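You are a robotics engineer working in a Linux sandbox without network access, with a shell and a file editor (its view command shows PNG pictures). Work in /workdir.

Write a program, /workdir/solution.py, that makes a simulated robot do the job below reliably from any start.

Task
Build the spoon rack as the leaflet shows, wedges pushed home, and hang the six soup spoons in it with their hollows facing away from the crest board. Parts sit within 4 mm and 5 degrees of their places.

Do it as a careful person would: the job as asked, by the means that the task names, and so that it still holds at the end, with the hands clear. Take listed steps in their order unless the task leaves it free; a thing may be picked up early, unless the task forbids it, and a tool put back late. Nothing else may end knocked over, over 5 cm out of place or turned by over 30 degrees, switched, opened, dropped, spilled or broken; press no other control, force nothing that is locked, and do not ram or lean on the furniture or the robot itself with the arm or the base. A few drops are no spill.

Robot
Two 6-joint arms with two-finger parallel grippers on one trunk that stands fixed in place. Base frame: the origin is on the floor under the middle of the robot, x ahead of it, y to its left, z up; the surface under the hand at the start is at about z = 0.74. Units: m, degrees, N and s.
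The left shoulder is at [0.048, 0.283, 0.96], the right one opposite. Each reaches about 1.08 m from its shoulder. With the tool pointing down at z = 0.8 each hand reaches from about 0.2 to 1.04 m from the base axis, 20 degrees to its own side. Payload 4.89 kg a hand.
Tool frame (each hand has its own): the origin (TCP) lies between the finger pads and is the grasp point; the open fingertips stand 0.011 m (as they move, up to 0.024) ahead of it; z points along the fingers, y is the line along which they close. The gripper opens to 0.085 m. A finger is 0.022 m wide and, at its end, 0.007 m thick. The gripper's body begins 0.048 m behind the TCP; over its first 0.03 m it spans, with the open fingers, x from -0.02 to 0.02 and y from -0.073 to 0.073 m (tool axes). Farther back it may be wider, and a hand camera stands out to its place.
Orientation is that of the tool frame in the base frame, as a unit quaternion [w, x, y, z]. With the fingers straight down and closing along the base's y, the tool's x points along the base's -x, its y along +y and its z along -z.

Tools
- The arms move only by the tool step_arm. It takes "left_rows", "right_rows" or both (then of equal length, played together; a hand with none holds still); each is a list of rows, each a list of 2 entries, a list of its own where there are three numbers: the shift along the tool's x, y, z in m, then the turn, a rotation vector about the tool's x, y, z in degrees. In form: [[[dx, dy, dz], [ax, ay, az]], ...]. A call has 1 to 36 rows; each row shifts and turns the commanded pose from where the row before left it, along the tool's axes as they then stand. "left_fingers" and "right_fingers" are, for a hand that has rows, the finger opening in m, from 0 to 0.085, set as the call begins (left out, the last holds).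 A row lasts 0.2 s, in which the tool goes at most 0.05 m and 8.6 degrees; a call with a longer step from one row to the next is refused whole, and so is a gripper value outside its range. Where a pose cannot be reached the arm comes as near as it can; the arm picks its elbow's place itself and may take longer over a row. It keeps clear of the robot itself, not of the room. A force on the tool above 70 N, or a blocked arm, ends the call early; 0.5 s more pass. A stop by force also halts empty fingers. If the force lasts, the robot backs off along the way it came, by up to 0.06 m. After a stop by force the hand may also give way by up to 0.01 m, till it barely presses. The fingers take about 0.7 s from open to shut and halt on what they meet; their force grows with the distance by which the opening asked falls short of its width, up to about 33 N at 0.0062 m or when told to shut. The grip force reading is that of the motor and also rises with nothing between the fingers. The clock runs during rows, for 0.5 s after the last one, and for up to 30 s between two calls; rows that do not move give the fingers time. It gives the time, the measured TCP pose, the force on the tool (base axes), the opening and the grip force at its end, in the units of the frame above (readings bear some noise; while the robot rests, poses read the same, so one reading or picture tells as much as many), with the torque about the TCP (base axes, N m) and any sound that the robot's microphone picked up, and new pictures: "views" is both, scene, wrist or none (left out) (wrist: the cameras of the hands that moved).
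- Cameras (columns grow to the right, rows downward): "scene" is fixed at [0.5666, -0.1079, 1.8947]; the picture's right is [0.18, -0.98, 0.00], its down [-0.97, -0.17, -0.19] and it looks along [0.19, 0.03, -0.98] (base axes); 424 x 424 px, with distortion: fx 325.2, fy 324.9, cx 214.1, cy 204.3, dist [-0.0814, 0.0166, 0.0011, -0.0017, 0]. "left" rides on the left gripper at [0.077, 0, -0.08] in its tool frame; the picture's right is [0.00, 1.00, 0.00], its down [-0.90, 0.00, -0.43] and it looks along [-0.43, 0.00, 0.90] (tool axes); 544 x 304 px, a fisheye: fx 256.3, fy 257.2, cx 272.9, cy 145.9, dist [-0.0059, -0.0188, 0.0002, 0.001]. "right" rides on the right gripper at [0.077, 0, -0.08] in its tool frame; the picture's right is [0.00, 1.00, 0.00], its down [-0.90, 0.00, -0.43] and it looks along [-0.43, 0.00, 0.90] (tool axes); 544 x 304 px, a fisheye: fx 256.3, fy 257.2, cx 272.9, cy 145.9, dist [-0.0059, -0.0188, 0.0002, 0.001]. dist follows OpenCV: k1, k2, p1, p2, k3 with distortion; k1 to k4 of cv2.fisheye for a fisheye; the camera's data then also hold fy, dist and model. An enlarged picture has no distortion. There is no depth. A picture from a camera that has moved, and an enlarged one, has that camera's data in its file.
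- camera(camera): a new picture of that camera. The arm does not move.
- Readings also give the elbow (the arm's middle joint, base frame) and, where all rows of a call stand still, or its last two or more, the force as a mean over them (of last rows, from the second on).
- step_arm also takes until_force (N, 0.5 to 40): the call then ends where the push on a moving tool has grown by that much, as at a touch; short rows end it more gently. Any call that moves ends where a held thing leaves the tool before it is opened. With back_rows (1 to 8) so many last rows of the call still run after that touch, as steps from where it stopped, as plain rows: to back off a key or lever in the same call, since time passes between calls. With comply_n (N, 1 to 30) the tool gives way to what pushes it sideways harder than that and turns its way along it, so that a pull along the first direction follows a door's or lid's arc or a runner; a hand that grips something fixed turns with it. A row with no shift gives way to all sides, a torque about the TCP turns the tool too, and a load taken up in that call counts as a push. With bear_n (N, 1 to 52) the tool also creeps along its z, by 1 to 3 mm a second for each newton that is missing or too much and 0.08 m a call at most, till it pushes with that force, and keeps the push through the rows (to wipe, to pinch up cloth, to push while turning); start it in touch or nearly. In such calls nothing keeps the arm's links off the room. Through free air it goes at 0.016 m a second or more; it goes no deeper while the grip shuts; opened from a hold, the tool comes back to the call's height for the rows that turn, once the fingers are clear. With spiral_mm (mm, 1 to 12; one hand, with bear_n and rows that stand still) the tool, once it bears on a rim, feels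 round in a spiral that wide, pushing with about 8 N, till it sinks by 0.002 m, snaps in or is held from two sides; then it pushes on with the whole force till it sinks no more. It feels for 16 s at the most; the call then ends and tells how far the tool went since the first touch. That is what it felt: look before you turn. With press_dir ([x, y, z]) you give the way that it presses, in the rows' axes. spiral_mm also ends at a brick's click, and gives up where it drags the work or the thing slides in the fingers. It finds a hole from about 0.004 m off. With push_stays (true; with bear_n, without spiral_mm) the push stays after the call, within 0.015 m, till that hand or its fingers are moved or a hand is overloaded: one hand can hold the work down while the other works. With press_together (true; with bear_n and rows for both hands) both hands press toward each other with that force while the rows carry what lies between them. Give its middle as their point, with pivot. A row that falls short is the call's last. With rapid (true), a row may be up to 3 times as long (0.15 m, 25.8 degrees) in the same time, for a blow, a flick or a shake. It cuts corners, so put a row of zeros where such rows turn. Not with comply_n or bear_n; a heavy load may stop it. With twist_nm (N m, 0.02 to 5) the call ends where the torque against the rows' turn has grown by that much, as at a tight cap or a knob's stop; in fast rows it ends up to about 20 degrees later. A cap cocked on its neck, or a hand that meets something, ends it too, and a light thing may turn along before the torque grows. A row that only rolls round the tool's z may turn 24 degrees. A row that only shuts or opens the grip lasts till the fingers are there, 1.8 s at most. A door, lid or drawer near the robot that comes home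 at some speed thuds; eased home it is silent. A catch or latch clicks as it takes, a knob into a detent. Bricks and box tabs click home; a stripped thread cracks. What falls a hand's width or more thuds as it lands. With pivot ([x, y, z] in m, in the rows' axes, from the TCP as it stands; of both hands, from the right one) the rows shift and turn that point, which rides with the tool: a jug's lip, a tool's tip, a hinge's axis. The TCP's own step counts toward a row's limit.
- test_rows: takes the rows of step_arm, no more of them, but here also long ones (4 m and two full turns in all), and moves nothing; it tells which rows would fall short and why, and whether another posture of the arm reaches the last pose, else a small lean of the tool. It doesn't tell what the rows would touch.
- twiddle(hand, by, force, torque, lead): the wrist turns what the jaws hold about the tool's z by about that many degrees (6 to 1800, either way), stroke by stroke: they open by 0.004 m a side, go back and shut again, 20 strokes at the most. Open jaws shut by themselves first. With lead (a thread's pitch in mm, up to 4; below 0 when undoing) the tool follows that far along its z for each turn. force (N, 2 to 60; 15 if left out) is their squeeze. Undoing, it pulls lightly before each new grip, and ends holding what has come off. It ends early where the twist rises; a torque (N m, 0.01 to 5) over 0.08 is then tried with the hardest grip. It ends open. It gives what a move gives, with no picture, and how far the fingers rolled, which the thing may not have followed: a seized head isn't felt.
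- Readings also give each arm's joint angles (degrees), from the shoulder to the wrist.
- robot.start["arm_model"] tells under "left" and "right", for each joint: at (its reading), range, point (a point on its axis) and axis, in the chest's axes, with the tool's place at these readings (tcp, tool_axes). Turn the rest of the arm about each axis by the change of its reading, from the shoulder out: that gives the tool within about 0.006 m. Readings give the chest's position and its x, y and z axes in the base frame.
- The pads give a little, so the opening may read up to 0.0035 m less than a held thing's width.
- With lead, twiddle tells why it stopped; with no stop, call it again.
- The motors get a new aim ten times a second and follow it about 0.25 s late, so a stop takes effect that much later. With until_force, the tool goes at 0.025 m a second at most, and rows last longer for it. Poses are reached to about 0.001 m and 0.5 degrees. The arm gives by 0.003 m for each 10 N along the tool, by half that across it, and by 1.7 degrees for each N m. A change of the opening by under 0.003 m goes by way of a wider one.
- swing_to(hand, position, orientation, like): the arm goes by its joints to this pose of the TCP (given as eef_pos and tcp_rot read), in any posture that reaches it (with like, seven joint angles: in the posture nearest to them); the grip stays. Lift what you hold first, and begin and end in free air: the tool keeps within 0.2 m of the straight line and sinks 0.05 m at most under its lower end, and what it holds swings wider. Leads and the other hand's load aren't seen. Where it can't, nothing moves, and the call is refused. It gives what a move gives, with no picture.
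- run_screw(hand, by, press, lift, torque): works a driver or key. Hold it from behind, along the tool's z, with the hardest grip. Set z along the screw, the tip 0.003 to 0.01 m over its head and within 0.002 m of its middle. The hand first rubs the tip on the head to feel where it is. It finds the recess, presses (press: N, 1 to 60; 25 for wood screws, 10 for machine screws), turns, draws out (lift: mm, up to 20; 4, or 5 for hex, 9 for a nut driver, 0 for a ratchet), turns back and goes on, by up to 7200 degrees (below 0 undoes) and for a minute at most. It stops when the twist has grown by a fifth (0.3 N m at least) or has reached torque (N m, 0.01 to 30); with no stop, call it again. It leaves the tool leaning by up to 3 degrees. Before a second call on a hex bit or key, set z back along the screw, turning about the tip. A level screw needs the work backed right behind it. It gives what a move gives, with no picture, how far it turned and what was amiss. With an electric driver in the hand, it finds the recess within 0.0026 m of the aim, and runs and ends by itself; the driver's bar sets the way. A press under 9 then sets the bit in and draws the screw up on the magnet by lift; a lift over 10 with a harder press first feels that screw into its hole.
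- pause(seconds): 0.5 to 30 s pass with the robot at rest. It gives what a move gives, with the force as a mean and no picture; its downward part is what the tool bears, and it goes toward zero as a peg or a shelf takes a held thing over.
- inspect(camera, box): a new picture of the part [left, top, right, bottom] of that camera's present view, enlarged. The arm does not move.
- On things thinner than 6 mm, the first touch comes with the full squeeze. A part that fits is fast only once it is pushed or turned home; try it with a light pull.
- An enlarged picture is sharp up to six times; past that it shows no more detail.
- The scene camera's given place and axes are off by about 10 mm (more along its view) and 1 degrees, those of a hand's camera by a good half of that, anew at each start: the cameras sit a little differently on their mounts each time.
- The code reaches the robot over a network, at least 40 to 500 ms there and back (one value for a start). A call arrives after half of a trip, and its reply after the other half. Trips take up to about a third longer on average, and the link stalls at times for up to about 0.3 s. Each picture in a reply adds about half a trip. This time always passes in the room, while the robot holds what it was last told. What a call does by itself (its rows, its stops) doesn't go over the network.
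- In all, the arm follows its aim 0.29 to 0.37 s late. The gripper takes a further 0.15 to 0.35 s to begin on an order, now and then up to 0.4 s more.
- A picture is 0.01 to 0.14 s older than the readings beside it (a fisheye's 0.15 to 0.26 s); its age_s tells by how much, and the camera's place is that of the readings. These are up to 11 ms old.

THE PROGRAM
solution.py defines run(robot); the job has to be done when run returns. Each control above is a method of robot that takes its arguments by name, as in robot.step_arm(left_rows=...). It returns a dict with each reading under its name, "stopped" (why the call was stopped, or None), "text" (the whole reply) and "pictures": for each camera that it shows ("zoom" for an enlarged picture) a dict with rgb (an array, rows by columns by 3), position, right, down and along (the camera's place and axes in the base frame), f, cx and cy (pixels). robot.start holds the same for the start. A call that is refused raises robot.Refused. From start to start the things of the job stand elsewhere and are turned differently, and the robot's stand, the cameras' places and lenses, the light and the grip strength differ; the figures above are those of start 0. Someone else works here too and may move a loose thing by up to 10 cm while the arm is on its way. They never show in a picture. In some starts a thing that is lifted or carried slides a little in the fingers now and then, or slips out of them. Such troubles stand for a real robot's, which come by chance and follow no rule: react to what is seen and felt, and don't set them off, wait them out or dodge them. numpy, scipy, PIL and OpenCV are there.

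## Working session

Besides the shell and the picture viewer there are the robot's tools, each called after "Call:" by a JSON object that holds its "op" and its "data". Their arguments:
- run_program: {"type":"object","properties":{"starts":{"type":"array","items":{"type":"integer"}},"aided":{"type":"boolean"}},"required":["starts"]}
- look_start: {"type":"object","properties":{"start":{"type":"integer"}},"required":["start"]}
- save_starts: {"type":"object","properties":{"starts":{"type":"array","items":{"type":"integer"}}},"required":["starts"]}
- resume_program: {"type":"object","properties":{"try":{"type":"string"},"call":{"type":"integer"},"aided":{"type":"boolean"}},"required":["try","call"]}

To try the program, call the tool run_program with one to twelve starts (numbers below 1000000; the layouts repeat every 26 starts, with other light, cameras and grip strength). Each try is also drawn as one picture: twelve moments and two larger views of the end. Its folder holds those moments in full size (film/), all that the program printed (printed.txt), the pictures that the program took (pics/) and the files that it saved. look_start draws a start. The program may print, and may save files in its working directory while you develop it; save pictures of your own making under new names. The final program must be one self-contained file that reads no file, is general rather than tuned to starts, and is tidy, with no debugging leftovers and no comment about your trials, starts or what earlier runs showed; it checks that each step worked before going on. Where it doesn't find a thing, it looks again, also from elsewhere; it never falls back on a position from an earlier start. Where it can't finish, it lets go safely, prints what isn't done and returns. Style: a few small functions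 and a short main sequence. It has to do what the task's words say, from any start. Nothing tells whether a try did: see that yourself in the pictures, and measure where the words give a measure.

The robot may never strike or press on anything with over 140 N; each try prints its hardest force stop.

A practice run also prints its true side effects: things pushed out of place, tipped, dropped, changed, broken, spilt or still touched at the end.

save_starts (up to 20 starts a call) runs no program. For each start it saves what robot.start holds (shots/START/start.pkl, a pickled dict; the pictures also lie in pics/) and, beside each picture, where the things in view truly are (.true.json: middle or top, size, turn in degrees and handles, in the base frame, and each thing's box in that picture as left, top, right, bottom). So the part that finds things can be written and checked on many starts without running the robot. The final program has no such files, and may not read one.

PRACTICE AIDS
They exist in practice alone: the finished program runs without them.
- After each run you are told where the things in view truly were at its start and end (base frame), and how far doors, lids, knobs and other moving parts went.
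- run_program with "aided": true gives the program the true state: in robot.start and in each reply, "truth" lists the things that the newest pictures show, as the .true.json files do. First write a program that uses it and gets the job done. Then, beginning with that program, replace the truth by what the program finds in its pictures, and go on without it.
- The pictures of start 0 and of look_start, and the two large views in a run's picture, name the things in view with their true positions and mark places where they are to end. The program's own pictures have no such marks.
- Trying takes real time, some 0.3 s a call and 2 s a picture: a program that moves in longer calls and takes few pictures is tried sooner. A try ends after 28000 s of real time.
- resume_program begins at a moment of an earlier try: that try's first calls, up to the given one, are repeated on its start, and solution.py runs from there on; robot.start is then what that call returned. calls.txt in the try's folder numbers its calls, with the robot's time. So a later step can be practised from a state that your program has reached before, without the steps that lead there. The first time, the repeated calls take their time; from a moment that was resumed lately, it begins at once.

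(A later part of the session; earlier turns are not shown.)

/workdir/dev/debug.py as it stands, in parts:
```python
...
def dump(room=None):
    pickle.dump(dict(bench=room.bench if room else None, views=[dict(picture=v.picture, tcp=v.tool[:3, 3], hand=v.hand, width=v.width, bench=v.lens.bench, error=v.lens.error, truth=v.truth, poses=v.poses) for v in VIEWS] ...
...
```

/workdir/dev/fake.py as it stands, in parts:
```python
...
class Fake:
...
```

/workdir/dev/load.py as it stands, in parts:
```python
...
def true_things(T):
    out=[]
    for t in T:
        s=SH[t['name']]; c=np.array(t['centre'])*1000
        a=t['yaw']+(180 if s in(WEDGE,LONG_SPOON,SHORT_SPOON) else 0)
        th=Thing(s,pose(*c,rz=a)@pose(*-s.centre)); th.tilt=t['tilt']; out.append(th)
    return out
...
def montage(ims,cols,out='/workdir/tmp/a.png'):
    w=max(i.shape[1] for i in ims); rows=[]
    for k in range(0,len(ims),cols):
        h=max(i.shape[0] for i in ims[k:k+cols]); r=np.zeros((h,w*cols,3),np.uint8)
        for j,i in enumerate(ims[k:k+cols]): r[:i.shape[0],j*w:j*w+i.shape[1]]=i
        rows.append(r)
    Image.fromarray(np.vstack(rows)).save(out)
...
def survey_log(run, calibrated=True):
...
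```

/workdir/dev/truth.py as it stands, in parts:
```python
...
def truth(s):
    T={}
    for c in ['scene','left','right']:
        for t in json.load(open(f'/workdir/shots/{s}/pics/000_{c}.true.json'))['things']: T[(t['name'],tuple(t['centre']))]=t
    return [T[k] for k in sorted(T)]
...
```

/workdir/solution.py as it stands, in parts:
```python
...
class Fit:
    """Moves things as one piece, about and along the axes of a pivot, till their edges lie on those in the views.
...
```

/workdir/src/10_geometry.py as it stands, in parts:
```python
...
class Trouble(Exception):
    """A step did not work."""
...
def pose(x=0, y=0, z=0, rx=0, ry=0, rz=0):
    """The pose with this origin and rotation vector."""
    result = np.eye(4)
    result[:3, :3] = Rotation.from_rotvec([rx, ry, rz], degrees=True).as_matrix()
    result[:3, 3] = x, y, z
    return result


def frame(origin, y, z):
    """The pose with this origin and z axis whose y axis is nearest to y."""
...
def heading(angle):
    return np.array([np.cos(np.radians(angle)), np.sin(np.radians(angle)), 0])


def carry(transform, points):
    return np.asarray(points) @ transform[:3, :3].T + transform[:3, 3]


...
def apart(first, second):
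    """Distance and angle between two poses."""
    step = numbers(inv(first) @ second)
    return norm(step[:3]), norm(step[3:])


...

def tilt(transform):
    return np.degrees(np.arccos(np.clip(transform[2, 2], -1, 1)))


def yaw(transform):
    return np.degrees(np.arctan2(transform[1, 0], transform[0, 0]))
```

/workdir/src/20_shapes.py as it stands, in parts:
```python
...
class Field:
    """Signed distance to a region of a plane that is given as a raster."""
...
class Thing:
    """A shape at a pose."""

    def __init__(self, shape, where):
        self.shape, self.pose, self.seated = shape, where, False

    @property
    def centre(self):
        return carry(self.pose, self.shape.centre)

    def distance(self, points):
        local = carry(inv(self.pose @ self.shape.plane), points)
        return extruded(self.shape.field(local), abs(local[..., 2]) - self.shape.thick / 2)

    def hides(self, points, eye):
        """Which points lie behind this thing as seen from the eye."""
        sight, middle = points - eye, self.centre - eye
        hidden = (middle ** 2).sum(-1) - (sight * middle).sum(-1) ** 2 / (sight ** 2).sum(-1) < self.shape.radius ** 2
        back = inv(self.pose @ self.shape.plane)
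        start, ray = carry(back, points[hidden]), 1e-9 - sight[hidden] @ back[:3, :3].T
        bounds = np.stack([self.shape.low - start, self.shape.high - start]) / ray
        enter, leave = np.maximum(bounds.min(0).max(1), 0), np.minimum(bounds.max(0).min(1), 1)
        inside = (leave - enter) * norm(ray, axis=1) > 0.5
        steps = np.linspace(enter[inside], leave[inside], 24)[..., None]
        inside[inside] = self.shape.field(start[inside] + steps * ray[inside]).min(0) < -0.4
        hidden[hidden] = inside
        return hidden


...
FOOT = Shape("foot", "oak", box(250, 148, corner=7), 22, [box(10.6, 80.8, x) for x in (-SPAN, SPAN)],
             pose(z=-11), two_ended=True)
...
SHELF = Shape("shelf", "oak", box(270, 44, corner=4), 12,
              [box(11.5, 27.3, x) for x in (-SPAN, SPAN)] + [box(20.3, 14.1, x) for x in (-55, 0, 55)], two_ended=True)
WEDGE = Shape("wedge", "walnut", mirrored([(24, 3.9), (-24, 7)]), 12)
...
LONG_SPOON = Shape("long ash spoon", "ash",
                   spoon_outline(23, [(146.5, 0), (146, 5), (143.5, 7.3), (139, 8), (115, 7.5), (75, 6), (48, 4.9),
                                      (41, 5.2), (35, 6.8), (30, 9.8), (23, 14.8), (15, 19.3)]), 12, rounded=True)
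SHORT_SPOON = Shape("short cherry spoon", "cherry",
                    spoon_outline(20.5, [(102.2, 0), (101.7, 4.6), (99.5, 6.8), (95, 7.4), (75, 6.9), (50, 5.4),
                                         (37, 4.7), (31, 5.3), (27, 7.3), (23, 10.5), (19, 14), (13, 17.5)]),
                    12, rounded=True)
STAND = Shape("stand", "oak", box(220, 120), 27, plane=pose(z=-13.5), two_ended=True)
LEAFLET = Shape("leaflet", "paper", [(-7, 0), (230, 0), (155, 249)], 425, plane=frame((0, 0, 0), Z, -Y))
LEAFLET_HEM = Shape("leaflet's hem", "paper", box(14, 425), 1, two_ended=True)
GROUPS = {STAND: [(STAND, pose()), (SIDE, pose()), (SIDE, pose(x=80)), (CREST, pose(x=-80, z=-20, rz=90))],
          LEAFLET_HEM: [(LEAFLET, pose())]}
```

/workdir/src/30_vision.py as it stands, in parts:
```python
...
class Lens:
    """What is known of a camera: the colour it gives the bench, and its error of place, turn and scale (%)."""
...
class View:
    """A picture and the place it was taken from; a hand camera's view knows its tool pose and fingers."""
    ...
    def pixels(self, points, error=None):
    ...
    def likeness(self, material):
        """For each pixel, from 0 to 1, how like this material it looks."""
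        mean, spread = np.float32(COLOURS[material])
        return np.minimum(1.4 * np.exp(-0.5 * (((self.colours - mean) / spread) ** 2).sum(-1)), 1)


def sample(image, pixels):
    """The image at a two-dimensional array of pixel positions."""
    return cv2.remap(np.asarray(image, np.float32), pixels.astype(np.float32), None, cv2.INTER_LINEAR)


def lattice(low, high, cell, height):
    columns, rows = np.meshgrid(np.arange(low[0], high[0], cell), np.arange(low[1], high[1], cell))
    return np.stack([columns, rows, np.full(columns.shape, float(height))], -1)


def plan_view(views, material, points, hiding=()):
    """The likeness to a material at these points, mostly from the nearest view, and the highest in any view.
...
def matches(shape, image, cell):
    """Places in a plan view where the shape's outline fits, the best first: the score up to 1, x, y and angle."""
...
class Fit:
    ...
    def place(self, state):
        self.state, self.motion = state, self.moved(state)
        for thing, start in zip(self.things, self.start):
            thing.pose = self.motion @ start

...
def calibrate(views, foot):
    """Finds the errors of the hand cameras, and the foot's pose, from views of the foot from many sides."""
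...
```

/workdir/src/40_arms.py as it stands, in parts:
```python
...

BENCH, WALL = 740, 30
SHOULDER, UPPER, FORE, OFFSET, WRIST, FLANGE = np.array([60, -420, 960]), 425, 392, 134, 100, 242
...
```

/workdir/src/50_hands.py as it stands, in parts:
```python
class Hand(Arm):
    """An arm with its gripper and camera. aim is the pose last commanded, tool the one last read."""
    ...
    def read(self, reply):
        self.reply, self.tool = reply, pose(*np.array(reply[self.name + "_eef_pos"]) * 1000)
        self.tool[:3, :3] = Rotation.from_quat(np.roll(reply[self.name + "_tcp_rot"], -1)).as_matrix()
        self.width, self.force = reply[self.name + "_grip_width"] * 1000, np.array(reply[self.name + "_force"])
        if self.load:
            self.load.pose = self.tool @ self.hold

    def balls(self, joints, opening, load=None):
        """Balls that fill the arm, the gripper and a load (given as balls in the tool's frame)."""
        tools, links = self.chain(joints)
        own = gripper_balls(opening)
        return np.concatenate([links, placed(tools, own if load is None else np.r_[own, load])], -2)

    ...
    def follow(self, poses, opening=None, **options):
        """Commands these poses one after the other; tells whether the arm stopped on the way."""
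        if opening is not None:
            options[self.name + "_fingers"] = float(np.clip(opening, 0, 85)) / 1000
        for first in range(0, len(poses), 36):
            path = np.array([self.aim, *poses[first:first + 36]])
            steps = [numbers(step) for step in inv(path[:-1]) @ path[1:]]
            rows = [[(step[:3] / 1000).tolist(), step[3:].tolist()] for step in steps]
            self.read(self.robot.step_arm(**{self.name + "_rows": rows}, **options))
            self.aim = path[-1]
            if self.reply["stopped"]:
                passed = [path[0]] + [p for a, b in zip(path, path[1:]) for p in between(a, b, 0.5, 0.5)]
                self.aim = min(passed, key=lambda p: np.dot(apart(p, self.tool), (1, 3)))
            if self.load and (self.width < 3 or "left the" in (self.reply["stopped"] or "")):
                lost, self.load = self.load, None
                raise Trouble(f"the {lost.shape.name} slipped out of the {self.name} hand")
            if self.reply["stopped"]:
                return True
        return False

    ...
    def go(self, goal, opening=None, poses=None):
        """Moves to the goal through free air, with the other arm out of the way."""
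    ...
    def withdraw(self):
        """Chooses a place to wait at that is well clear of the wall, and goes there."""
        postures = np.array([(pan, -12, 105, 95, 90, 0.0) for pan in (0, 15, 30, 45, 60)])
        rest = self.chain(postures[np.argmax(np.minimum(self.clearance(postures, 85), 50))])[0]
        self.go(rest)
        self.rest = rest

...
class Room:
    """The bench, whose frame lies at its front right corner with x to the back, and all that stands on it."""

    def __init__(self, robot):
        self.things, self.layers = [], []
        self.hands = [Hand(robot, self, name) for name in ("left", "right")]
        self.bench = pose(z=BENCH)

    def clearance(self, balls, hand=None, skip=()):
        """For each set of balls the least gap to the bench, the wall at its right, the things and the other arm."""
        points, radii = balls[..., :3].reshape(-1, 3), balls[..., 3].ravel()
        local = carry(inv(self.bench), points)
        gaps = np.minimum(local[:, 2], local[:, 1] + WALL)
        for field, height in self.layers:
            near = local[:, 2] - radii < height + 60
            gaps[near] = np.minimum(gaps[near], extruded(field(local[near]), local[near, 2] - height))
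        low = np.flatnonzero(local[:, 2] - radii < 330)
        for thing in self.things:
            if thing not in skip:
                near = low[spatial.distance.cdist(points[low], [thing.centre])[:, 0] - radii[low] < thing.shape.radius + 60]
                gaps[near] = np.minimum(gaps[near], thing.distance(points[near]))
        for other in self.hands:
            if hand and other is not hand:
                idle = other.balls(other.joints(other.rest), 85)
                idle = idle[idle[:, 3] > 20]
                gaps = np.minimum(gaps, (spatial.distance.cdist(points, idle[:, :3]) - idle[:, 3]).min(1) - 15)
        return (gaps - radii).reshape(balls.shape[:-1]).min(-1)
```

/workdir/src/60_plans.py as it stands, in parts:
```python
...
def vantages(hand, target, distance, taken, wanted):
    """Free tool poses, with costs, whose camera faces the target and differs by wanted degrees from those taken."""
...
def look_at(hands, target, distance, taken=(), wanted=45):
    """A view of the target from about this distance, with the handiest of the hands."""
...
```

View /workdir/tmp/a.png

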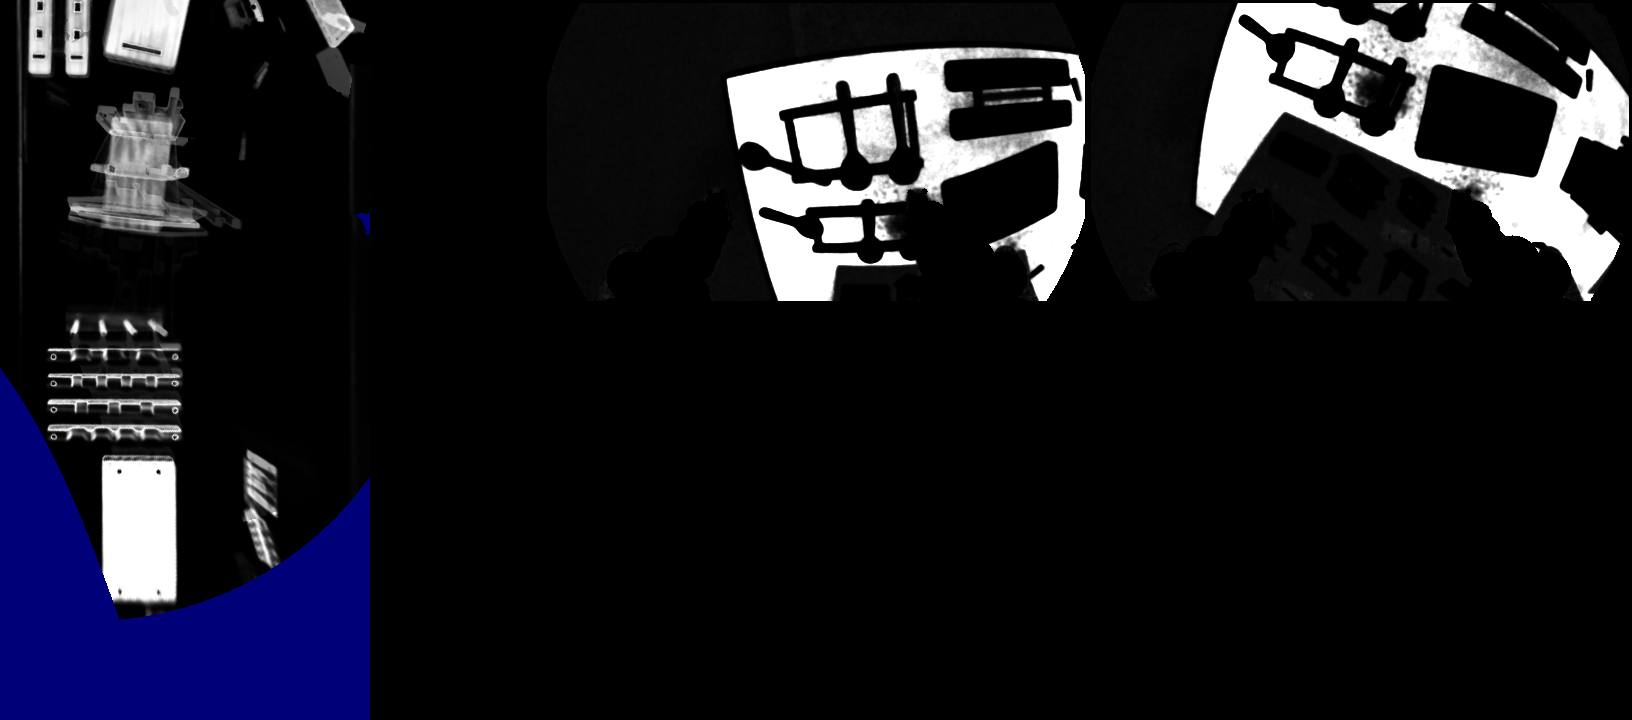

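```bash
cd /workdir && cat > src/70_survey.py <<'P'
# ---------------------------------------------------------------- finding things

CELL, CORNER = 2, np.array([-40, -40])
LEVEL = (7, 7, 0.01, 0.01, 0.01, 2.5)
# For each shape the height of the outline over the bench, and how far a first guess of its pose may be off.
GUESSES = {FOOT: (22, LEVEL), STAND: (27, LEVEL), LEAFLET_HEM: (1, LEVEL), SHELF: (22, (4, 4, 6, 2, 3, 2)),
           WEDGE: (12, (4, 4, 1, 1, 1, 5)), LONG_SPOON: (22, (4, 4, 6, 10, 5, 3)), SHORT_SPOON: (22, (4, 4, 6, 10, 6, 4))}
LOOSE = {SHELF: 2, LONG_SPOON: 3, SHORT_SPOON: 3, WEDGE: 4}


def find_bench(views, within):
    """The bench's frame, from the green area that the views show within this distance."""
    points = lattice((-200, -1500), (1900, 1700), 5, BENCH)
    green = np.zeros(points.shape[:2], bool)
    for view in views:
        near = norm(points - view.eye, axis=-1) < within
        green |= (sample(view.usable * view.likeness("bench"), view.pixels(points)) > 0.6) & near
    green = ndimage.binary_opening(green, np.ones((4, 4)))
    if green.sum() < 4000:
        raise Trouble("the bench is not in view")
    labels = ndimage.label(ndimage.binary_dilation(green, iterations=20))[0] * green
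    spots = points[labels == np.argmax(np.bincount(labels[green]))]
    hull = spots[spatial.ConvexHull(spots[:, :2]).vertices]
    turn = pose(rz=min(np.arange(-90, 90, 0.5), key=lambda angle: np.ptp(hull @ heading(angle))))
    return turn @ pose(*carry(inv(turn), hull).min(0))


def blanket(height, beyond=0):
    """A layer that covers the bench from this far to the left of its right edge."""
    return Field(np.pad(np.ones((160, 70), bool), 1), (-10, beyond - 10), 10), height


def overview(room, offset=0):
    """Views of the bench from high above."""
    spots = zip(itertools.cycle((150 + offset, 400 - offset)), range(150, 1051, 150))
    return [look_at(room.hands, carry(room.bench, (x, y, 0)), 430) for x, y in spots]


def bench_points(room, level):
    return carry(room.bench, lattice(CORNER, (700, room.length), CELL, level))


def variants(thing):
    """Poses that are easily mistaken for the thing's."""
    if thing.shape in (WEDGE, STAND, LEAFLET):
        return [thing.pose, thing.pose @ pose(rz=180)]
    if thing.shape.rounded:
        return [levelled(thing.pose) @ pose(rx=roll) for roll in (0, 28, -28)]
    return [thing.pose]


def best_fit(room, things, views, starts, spread):
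    """Fits things that lie together from each of several poses for the first of them; keeps the best fit."""
    parts, fits = [inv(things[0].pose) @ thing.pose for thing in things], []
    for start in starts:
        for thing, part in zip(things, parts):
            thing.pose = start @ part
        fits.append(Fit(things, views, spread, room.things))
    best = max(fits, key=lambda fit: fit.support)
    best.place(best.state)
    return best


def nearest(views, thing, count):
    return sorted(views, key=lambda view: norm(view.eye - thing.centre))[:count]


def runs_on(image, x, y, angle):
    """From 0 to 1, how far a strip of walnut seems to run on past an end of a wedge that lies so in a plan view."""
    ends = ((x, y) + np.outer([-36, -31, 31, 36], heading(angle)[:2])) / CELL
    return abs(sample(image, ends.reshape(2, 2, 2))).mean(1).max()


def guesses(room, shape, views):
    """Poses at which the views may show a thing of this shape that is not yet known, each with a score up to 1."""
    level = GUESSES[shape][0]
    if shape is STAND:
        green = plan_view(views, "bench", bench_points(room, 0), room.things)[1]
        image = np.where(green < 0, -1, 1 - green)
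    else:
        image = plan_view(views, shape.material, bench_points(room, level), room.things)[0]
    found = [(score - 0.4 * (runs_on(image, x, y, angle) if shape is WEDGE else 0),
              room.bench @ pose(*CORNER + (x, y), level - shape.thick / 2, rz=angle) @ pose(*-shape.centre))
             for score, x, y, angle in matches(shape, image, CELL)]
    return sorted(found, key=lambda guess: -guess[0])


def overlaps(room, thing):
    """Whether the thing would lie where a known one does."""
    spine = carry(thing.pose, (thing.shape.balls[:, :3] + thing.shape.centre) / 2)
    return any((other.distance(spine) < 2).mean() > 0.15 for other in room.things)


def discover(room, shape, views, count):
    """Adds up to count things of this shape to the room, with what goes with them; returns those added."""
    found, added = [], []
    for score, where in guesses(room, shape, views)[:count + 4] if count > 0 else []:
        things = [Thing(part, where @ offset) for part, offset in GROUPS.get(shape, [(shape, pose())])]
        starts = [where] if shape.rounded else variants(things[0])
        fit = best_fit(room, things, nearest(views, things[0], 1 if shape is FOOT else 3), starts, GUESSES[shape][1])
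        found.append((score + fit.support, things))
    for merit, things in sorted(found, key=lambda entry: -entry[0]):
        if merit > (1.25 if shape is WEDGE else 1.15 if shape.rounded else 0.9) and count and not overlaps(room, things[0]):
            room.things, added, count = room.things + things, added + things, count - 1
    return added


def insist(room, shape, views):
    """Finds the one thing of this shape, with more views if need be."""
    for offset in (120, 250, None):
        things = discover(room, shape, views, 1)
        if things or offset is None:
            break
        views += overview(room, offset)
    if not things:
        raise Trouble(f"the {shape.name} was not found")
    return things


def working_length(room, views):
    """How far from the bench's right edge the first large thing to the left of the stand lies."""
    green = plan_view(views, "bench", bench_points(room, 0), room.things)[1]
    solid = ndimage.binary_opening((green[:, 30:280] >= 0) & (green[:, 30:280] < 0.3), np.ones((12, 30)))
    places = CORNER[1] + CELL * np.flatnonzero(solid.any(1))
    return min(places[places > carry(inv(room.bench), room.stock[0].centre)[1] + 130], default=room.length) - 5


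def take_stock(room, views):
    """Finds the parts that lie about, and the rests and other clutter under and between them."""
    room.things = [thing for thing in room.things if thing.seat or thing.shape not in LOOSE]
    for shape, count in LOOSE.items():
        discover(room, shape, views, count - sum(thing.shape is shape for thing in room.things))
    points, small = bench_points(room, 12), [thing for thing in room.things if thing.shape.radius < 100]
    walnut = plan_view(views, "walnut", points, [thing for thing in room.things if thing not in small])[0]
    clutter = ndimage.binary_opening(abs(walnut) > 0.5, np.ones((3, 3)))
    for thing in small + room.rack + room.stock:
        clutter &= thing.distance(points) > 7
    room.layers = [blanket(130, room.length), (Field(clutter, CORNER, CELL), 11)]


def explore(robot):
    """Finds the bench and all that is on it, and calibrates the hand cameras on the way."""
    room, pictures = Room(robot), robot.start["pictures"]
    views = [View(pictures["scene"], Lens(pictures["scene"]))] + [hand.view(pictures[hand.name]) for hand in room.hands]
    room.bench, room.layers = find_bench(views, 3000), [blanket(265)]
    for hand in room.hands:
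        hand.withdraw()
    views = overview(room)
    room.rack = insist(room, FOOT, views)
    calibrate(views, room.rack[0])
    room.bench = find_bench(views, 800)
    room.stock = insist(room, STAND, views)
    insist(room, LEAFLET_HEM, views)
    room.length = working_length(room, views)
    room.layers, close = [blanket(130, room.length), blanket(45)], []
    for hand in room.hands:
        if len(vantages(hand, room.rack[0].centre, 250, [], 0)) > 5:
            for _ in range(5):
                close.append(look_at([hand], room.rack[0].centre, 250, [v for v in close if v.lens is hand.lens], 75))
    calibrate(views + close, room.rack[0])
    room.bench, room.wall = find_bench(views, 800), 30
    Fit(room.stock, nearest(views + close, room.stock[0], 5), LEVEL, room.things)
    take_stock(room, views)
    return room
P
python - <<'P'
s=open('src/10_geometry.py').read()
s=s.replace('''def tilt(transform):''','''def levelled(transform):
    """The pose rolled about its x axis till its y axis is level."""
    across = np.cross(Z, transform[:3, 0])
    return frame(transform[:3, 3], across, np.cross(transform[:3, 0], across))


def tilt(transform):''')
open('src/10_geometry.py','w').write(s)
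s=open('src/20_shapes.py').read()
s=s.replace('''    """A shape at a pose."""''','''    """A shape at a pose; seat is its place in the rack once it is there."""''').replace("self.shape, self.pose, self.seated = shape, where, False","self.shape, self.pose, self.seat = shape, where, None")
open('src/20_shapes.py','w').write(s)
s=open('src/40_arms.py').read().replace("BENCH, WALL = 740, 30","BENCH = 740"); open('src/40_arms.py','w').write(s)
s=open('src/50_hands.py').read()
s=s.replace('''    """The bench, whose frame lies at its front right corner with x to the back, and all that stands on it."""

    def __init__(self, robot):
        self.things, self.layers = [], []
        self.hands = [Hand(robot, self, name) for name in ("left", "right")]
        self.bench = pose(z=BENCH)
''','''    """The bench, whose frame lies at its front right corner with x to the back, and all that stands on it.

    length is how far to the left the work reaches, wall how far to the right of the bench the arms may go. Of the
    things, rack lists the foot and what is built on it, and stock the stand and what is still in it.
    """

    def __init__(self, robot):
        self.things, self.rack, self.stock, self.layers = [], [], [], []
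        self.hands = [Hand(robot, self, name) for name in ("left", "right")]
        self.bench, self.length, self.wall = pose(z=BENCH), 1400, -30
''').replace("local[:, 1] + WALL","local[:, 1] + self.wall")
s=s.replace('''                self.aim = min(passed, key=lambda p: np.dot(apart(p, self.tool), (1, 3)))
''','''                self.aim = min(passed, key=lambda p: np.dot(apart(p, self.tool), (1, 3)))
            if "now the measured one" in (self.reply["stopped"] or "") or "spiral_mm" in options:
                self.aim = self.tool
''')
open('src/50_hands.py','w').write(s)
P
cat > tmp/c9.py <<'P'
exec(open('/workdir/dev/load.py').read())
exec(open('/workdir/dev/fake.py').read())
ims=[]
for s in map(int,sys.argv[1:]):
    r0,V=survey_log(f'014_start{s}',False); T=true_things(truth(s)); views=V[2:9]; t0=time.time()
    n=9+5*len({v.hand for v in V[9:19] if np.abs(v.lens.true).sum()>0}); close=V[9:n]
    room=Room(Fake(s)); room.bench=r0.bench
    room.rack = insist(room, FOOT, views)
    calibrate(views, room.rack[0])
    room.bench = find_bench(views, 800)
    room.stock = insist(room, STAND, views)
    insist(room, LEAFLET_HEM, views)
    room.length = working_length(room, views)
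    calibrate(views + close, room.rack[0])
    room.bench, room.wall = find_bench(views, 800), 30
    Fit(room.stock, nearest(views + close, room.stock[0], 5), LEVEL, room.things)
    take_stock(room, views)
    out=[]
    for t in room.things:
        c=[u for u in T if u.shape is t.shape]
        if c:
            u=min(c,key=lambda u:norm(u.centre-t.centre)); out.append('%s %.0f/%.0f'%(t.shape.name[:2],norm(u.centre-t.centre),(yaw(t.pose)-yaw(u.pose)+90)%180-90))
    print(s,len(out),room.length,'t%.0f'%(time.time()-t0),' '.join(out))
    pickle.dump(dict(bench=room.bench,length=room.length,clutter=room.layers[1][0].values<0,things=[(t.shape.name,t.pose) for t in room.things]),open(f'tmp/room{s}.pkl','wb'))
    im=np.dstack([(room.layers[1][0].values<0)*200]*3).astype(np.uint8)
    for t in room.things:
        for p in (carry(inv(room.bench)@t.pose,t.shape.points)[:,:2]-CORNER)/CELL: cv2.circle(im,tuple(p.astype(int)),0,(255,100,0),-1)
    ims.append(im)
montage(ims,6,'tmp/a%s.png'%sys.argv[1])
P
export OMP_NUM_THREADS=1 OPENBLAS_NUM_THREADS=1; python tmp/c9.py 5 6 7 8 13 15 > tmp/o1.txt 2>&1 & python tmp/c9.py 0 1 2 3 16 22 > tmp/o2.txt 2>&1; wait; cat tmp/o2.txt tmp/o1.txt | cut -c1-220; python tmp/mo.py tmp/a.png 1 0.8 tmp/a0.png tmp/a5.png
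```

```text
0 16 1121 t64 fo 1/0 si 1/-0 si 1/-0 cr 2/-0 sh 0/-0 sh 1/0 lo 1/-0 lo 3/-1 lo 2/-0 sh 4/1 sh 2/0 sh 4/0 we 1/-1 we 1/1 we 1/1 we 1/-1
1 16 1119 t60 fo 0/0 si 1/0 si 1/0 cr 1/0 sh 1/1 sh 1/0 lo 1/-0 lo 1/-0 lo 2/0 sh 3/-1 sh 2/-0 sh 2/-1 we 2/1 we 2/-0 we 0/1 we 1/0
2 16 1121 t59 fo 1/-0 si 1/-0 si 1/-0 cr 0/-0 sh 1/0 sh 1/0 lo 1/0 lo 3/-0 lo 3/0 sh 1/-0 sh 3/-1 sh 4/-1 we 1/1 we 1/-0 we 1/0 we 1/1
3 16 1121 t57 fo 0/0 si 1/1 si 1/1 cr 1/1 sh 1/-0 sh 1/0 lo 2/0 lo 4/-1 lo 2/0 sh 2/-1 sh 3/1 sh 1/1 we 1/0 we 1/1 we 0/-0 we 1/-0
Traceback (most recent call last):
  File "/workdir/tmp/c9.py", line 12, in <module>
    insist(room, LEAFLET_HEM, views)
    ~~~~~~^^^^^^^^^^^^^^^^^^^^^^^^^^
  File "/workdir/src/70_survey.py", line 114, in insist
    views += overview(room, offset)
             ~~~~~~~~^^^^^^^^^^^^^^
  File "/workdir/src/70_survey.py", line 36, in overview
    return [look_at(room.hands, carry(room.bench, (x, y, 0)), 430) for x, y in spots]
            ~~~~~~~^^^^^^^^^^^^^^^^^^^^^^^^^^^^^^^^^^^^^^^^^^^^^^^
  File "/workdir/src/60_plans.py", line 81, in look_at
    hand.go(tool, poses=poses)
    ~~~~~~~^^^^^^^^^^^^^^^^^^^
  File "/workdir/src/50_hands.py", line 117, in go
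    other.go(other.rest)
    ~~~~~~~~^^^^^^^^^^^^
  File "/workdir/src/50_hands.py", line 114, in go
    raise Trouble(f"no free way for the {self.name} arm")
Trouble: no free way for the right arm
5 16 1121 t62 fo 1/-0 si 1/0 si 1/0 cr 1/0 sh 1/0 sh 0/0 lo 2/0 lo 3/0 lo 3/-0 sh 2/-0 sh 5/1 sh 2/1 we 1/1 we 1/-1 we 1/-0 we 1/-1
6 16 1123 t61 fo 0/0 si 1/0 si 1/0 cr 0/0 sh 1/0 sh 2/0 lo 1/-0 lo 4/0 lo 1/-0 sh 2/0 sh 3/1 sh 3/-0 we 1/0 we 1/-0 we 1/-2 we 2/0
7 16 1117 t52 fo 0/0 si 1/0 si 1/0 cr 1/0 sh 1/-0 sh 2/-0 lo 3/0 lo 2/0 lo 2/0 sh 2/-0 sh 3/-0 sh 5/0 we 0/0 we 1/-0 we 1/-0 we 1/-0
8 15 1121 t59 fo 0/-0 si 0/0 si 0/0 cr 1/0 sh 0/-0 sh 0/-0 lo 2/-0 lo 1/0 lo 2/-0 sh 2/-0 sh 7/-3 sh 1/-1 we 2/-0 we 1/-0 we 2/-0
13 16 1121 t45 fo 0/0 si 0/0 si 0/0 cr 0/0 sh 1/0 sh 1/-0 lo 2/-0 lo 2/-0 lo 3/0 sh 1/-0 sh 2/1 sh 3/-3 we 1/1 we 0/0 we 1/1 we 0/-0
15 15 1125 t47 fo 0/0 si 1/-0 si 1/-0 cr 1/-0 sh 1/-0 sh 1/-0 lo 2/0 lo 2/0 lo 2/1 sh 7/-2 sh 3/-1 sh 3/0 we 0/0 we 1/-0 we 1/0Traceback (most recent call last):
  File "/workdir/tmp/mo.py", line 5, in <module>
    ims=[Image.open(f).convert('RGB') for f in fs]
         ~~~~~~~~~~^^^
    fp = builtins.open(filename, "rb")
FileNotFoundError: [Errno 2] No such file or directory: 'tmp/a0.png'
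```

View /workdir/tmp/a.png

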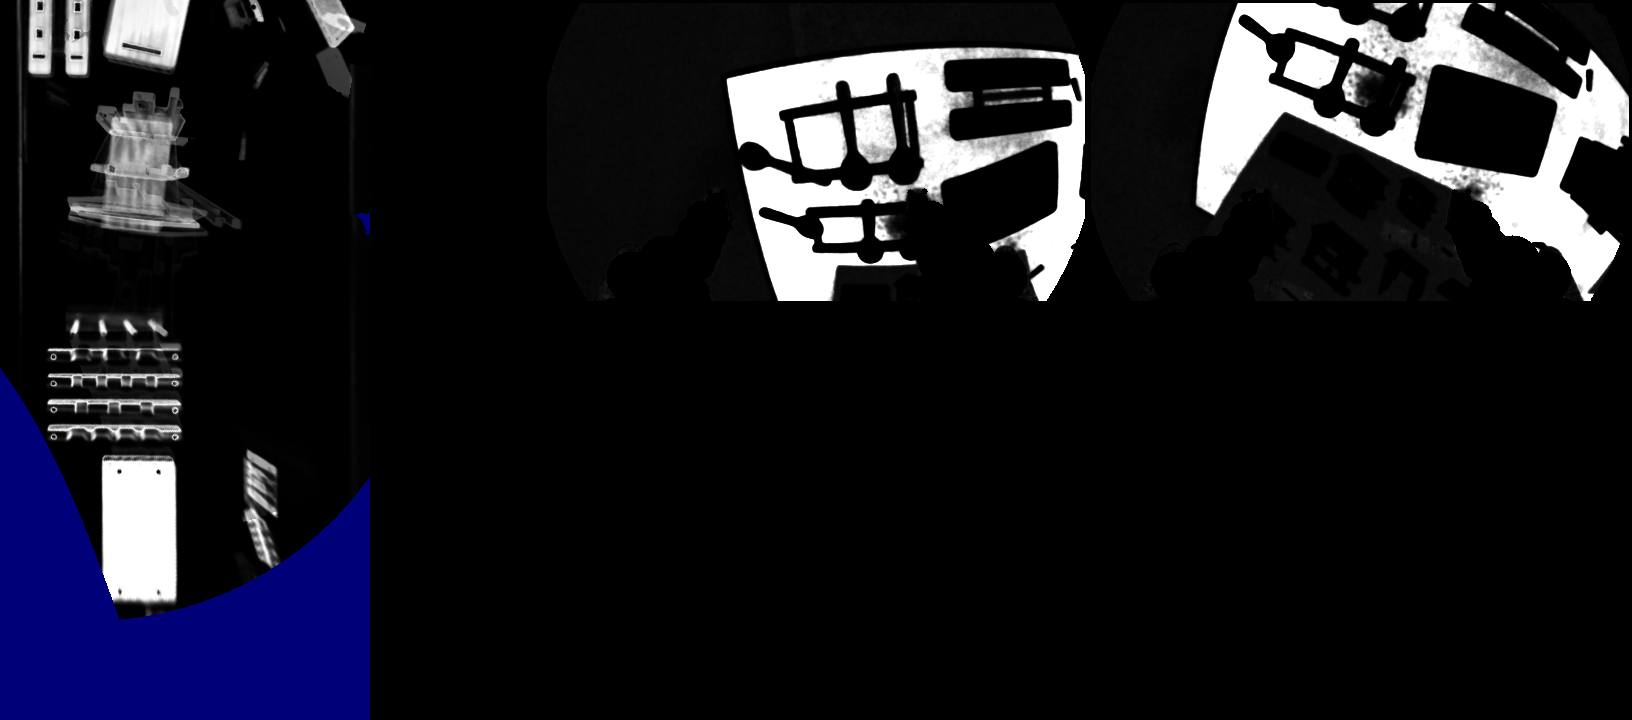

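```bash
cd /workdir; ls; ls src dev tmp runs | head -150; wc -l src/*.py dev/*.py
```

```text
dev
pics
runs
shots
solution.py
src
start0
tmp
dev:
base0.py
build.sh
debug.py
e1.py
e2.py
e3.py
e4.py
exp.py
fake.py
load.py
s1.py
truth.py
vis0.py

runs:
002_start1
004_start21
005_start4
006_start3
006_start4
007_start4
008_start4
009_start4
010_start4
011_start4
012_start4
013_start0
013_start4
013_start7
014_start0
014_start1
014_start13
014_start15
014_start16
014_start2
014_start22
014_start3
014_start5
014_start6
014_start7
014_start8

src:
10_geometry.py
20_shapes.py
30_vision.py
40_arms.py
50_hands.py
60_plans.py
70_survey.py

tmp:
a.png
a5.png
b.png
b1.py
c.png
c1.py
c2.py
c3.py
c4.py
c5.py
c6.py
c7.py
c8.py
c9.py
cal.py
cal_cam.npy
cal_mix.npy
cal_tool.npy
col.py
f1.py
k1.py
lg.py
log.pkl
log.txt
m0.png
m1.png
m2.png
mo.py
mont.py
o1.txt
o2.txt
r1.py
r2.py
r3.py
r4.py
room0.pkl
room1.pkl
room13.pkl
room15.pkl
room2.pkl
room3.pkl
room5.pkl
room6.pkl
room7.pkl
room8.pkl
t1.py
t2.py
t3.py
t4.py
tr.py
v.py
   89 src/10_geometry.py
  136 src/20_shapes.py
  249 src/30_vision.py
   79 src/40_arms.py
  176 src/50_hands.py
   83 src/60_plans.py
  164 src/70_survey.py
   37 dev/base0.py
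   34 dev/debug.py
   27 dev/e1.py
   31 dev/e2.py
   75 dev/e3.py
   28 dev/e4.py
  103 dev/exp.py
   20 dev/fake.py
   49 dev/load.py
   33 dev/s1.py
    7 dev/truth.py
   58 dev/vis0.py
 1478 total
```

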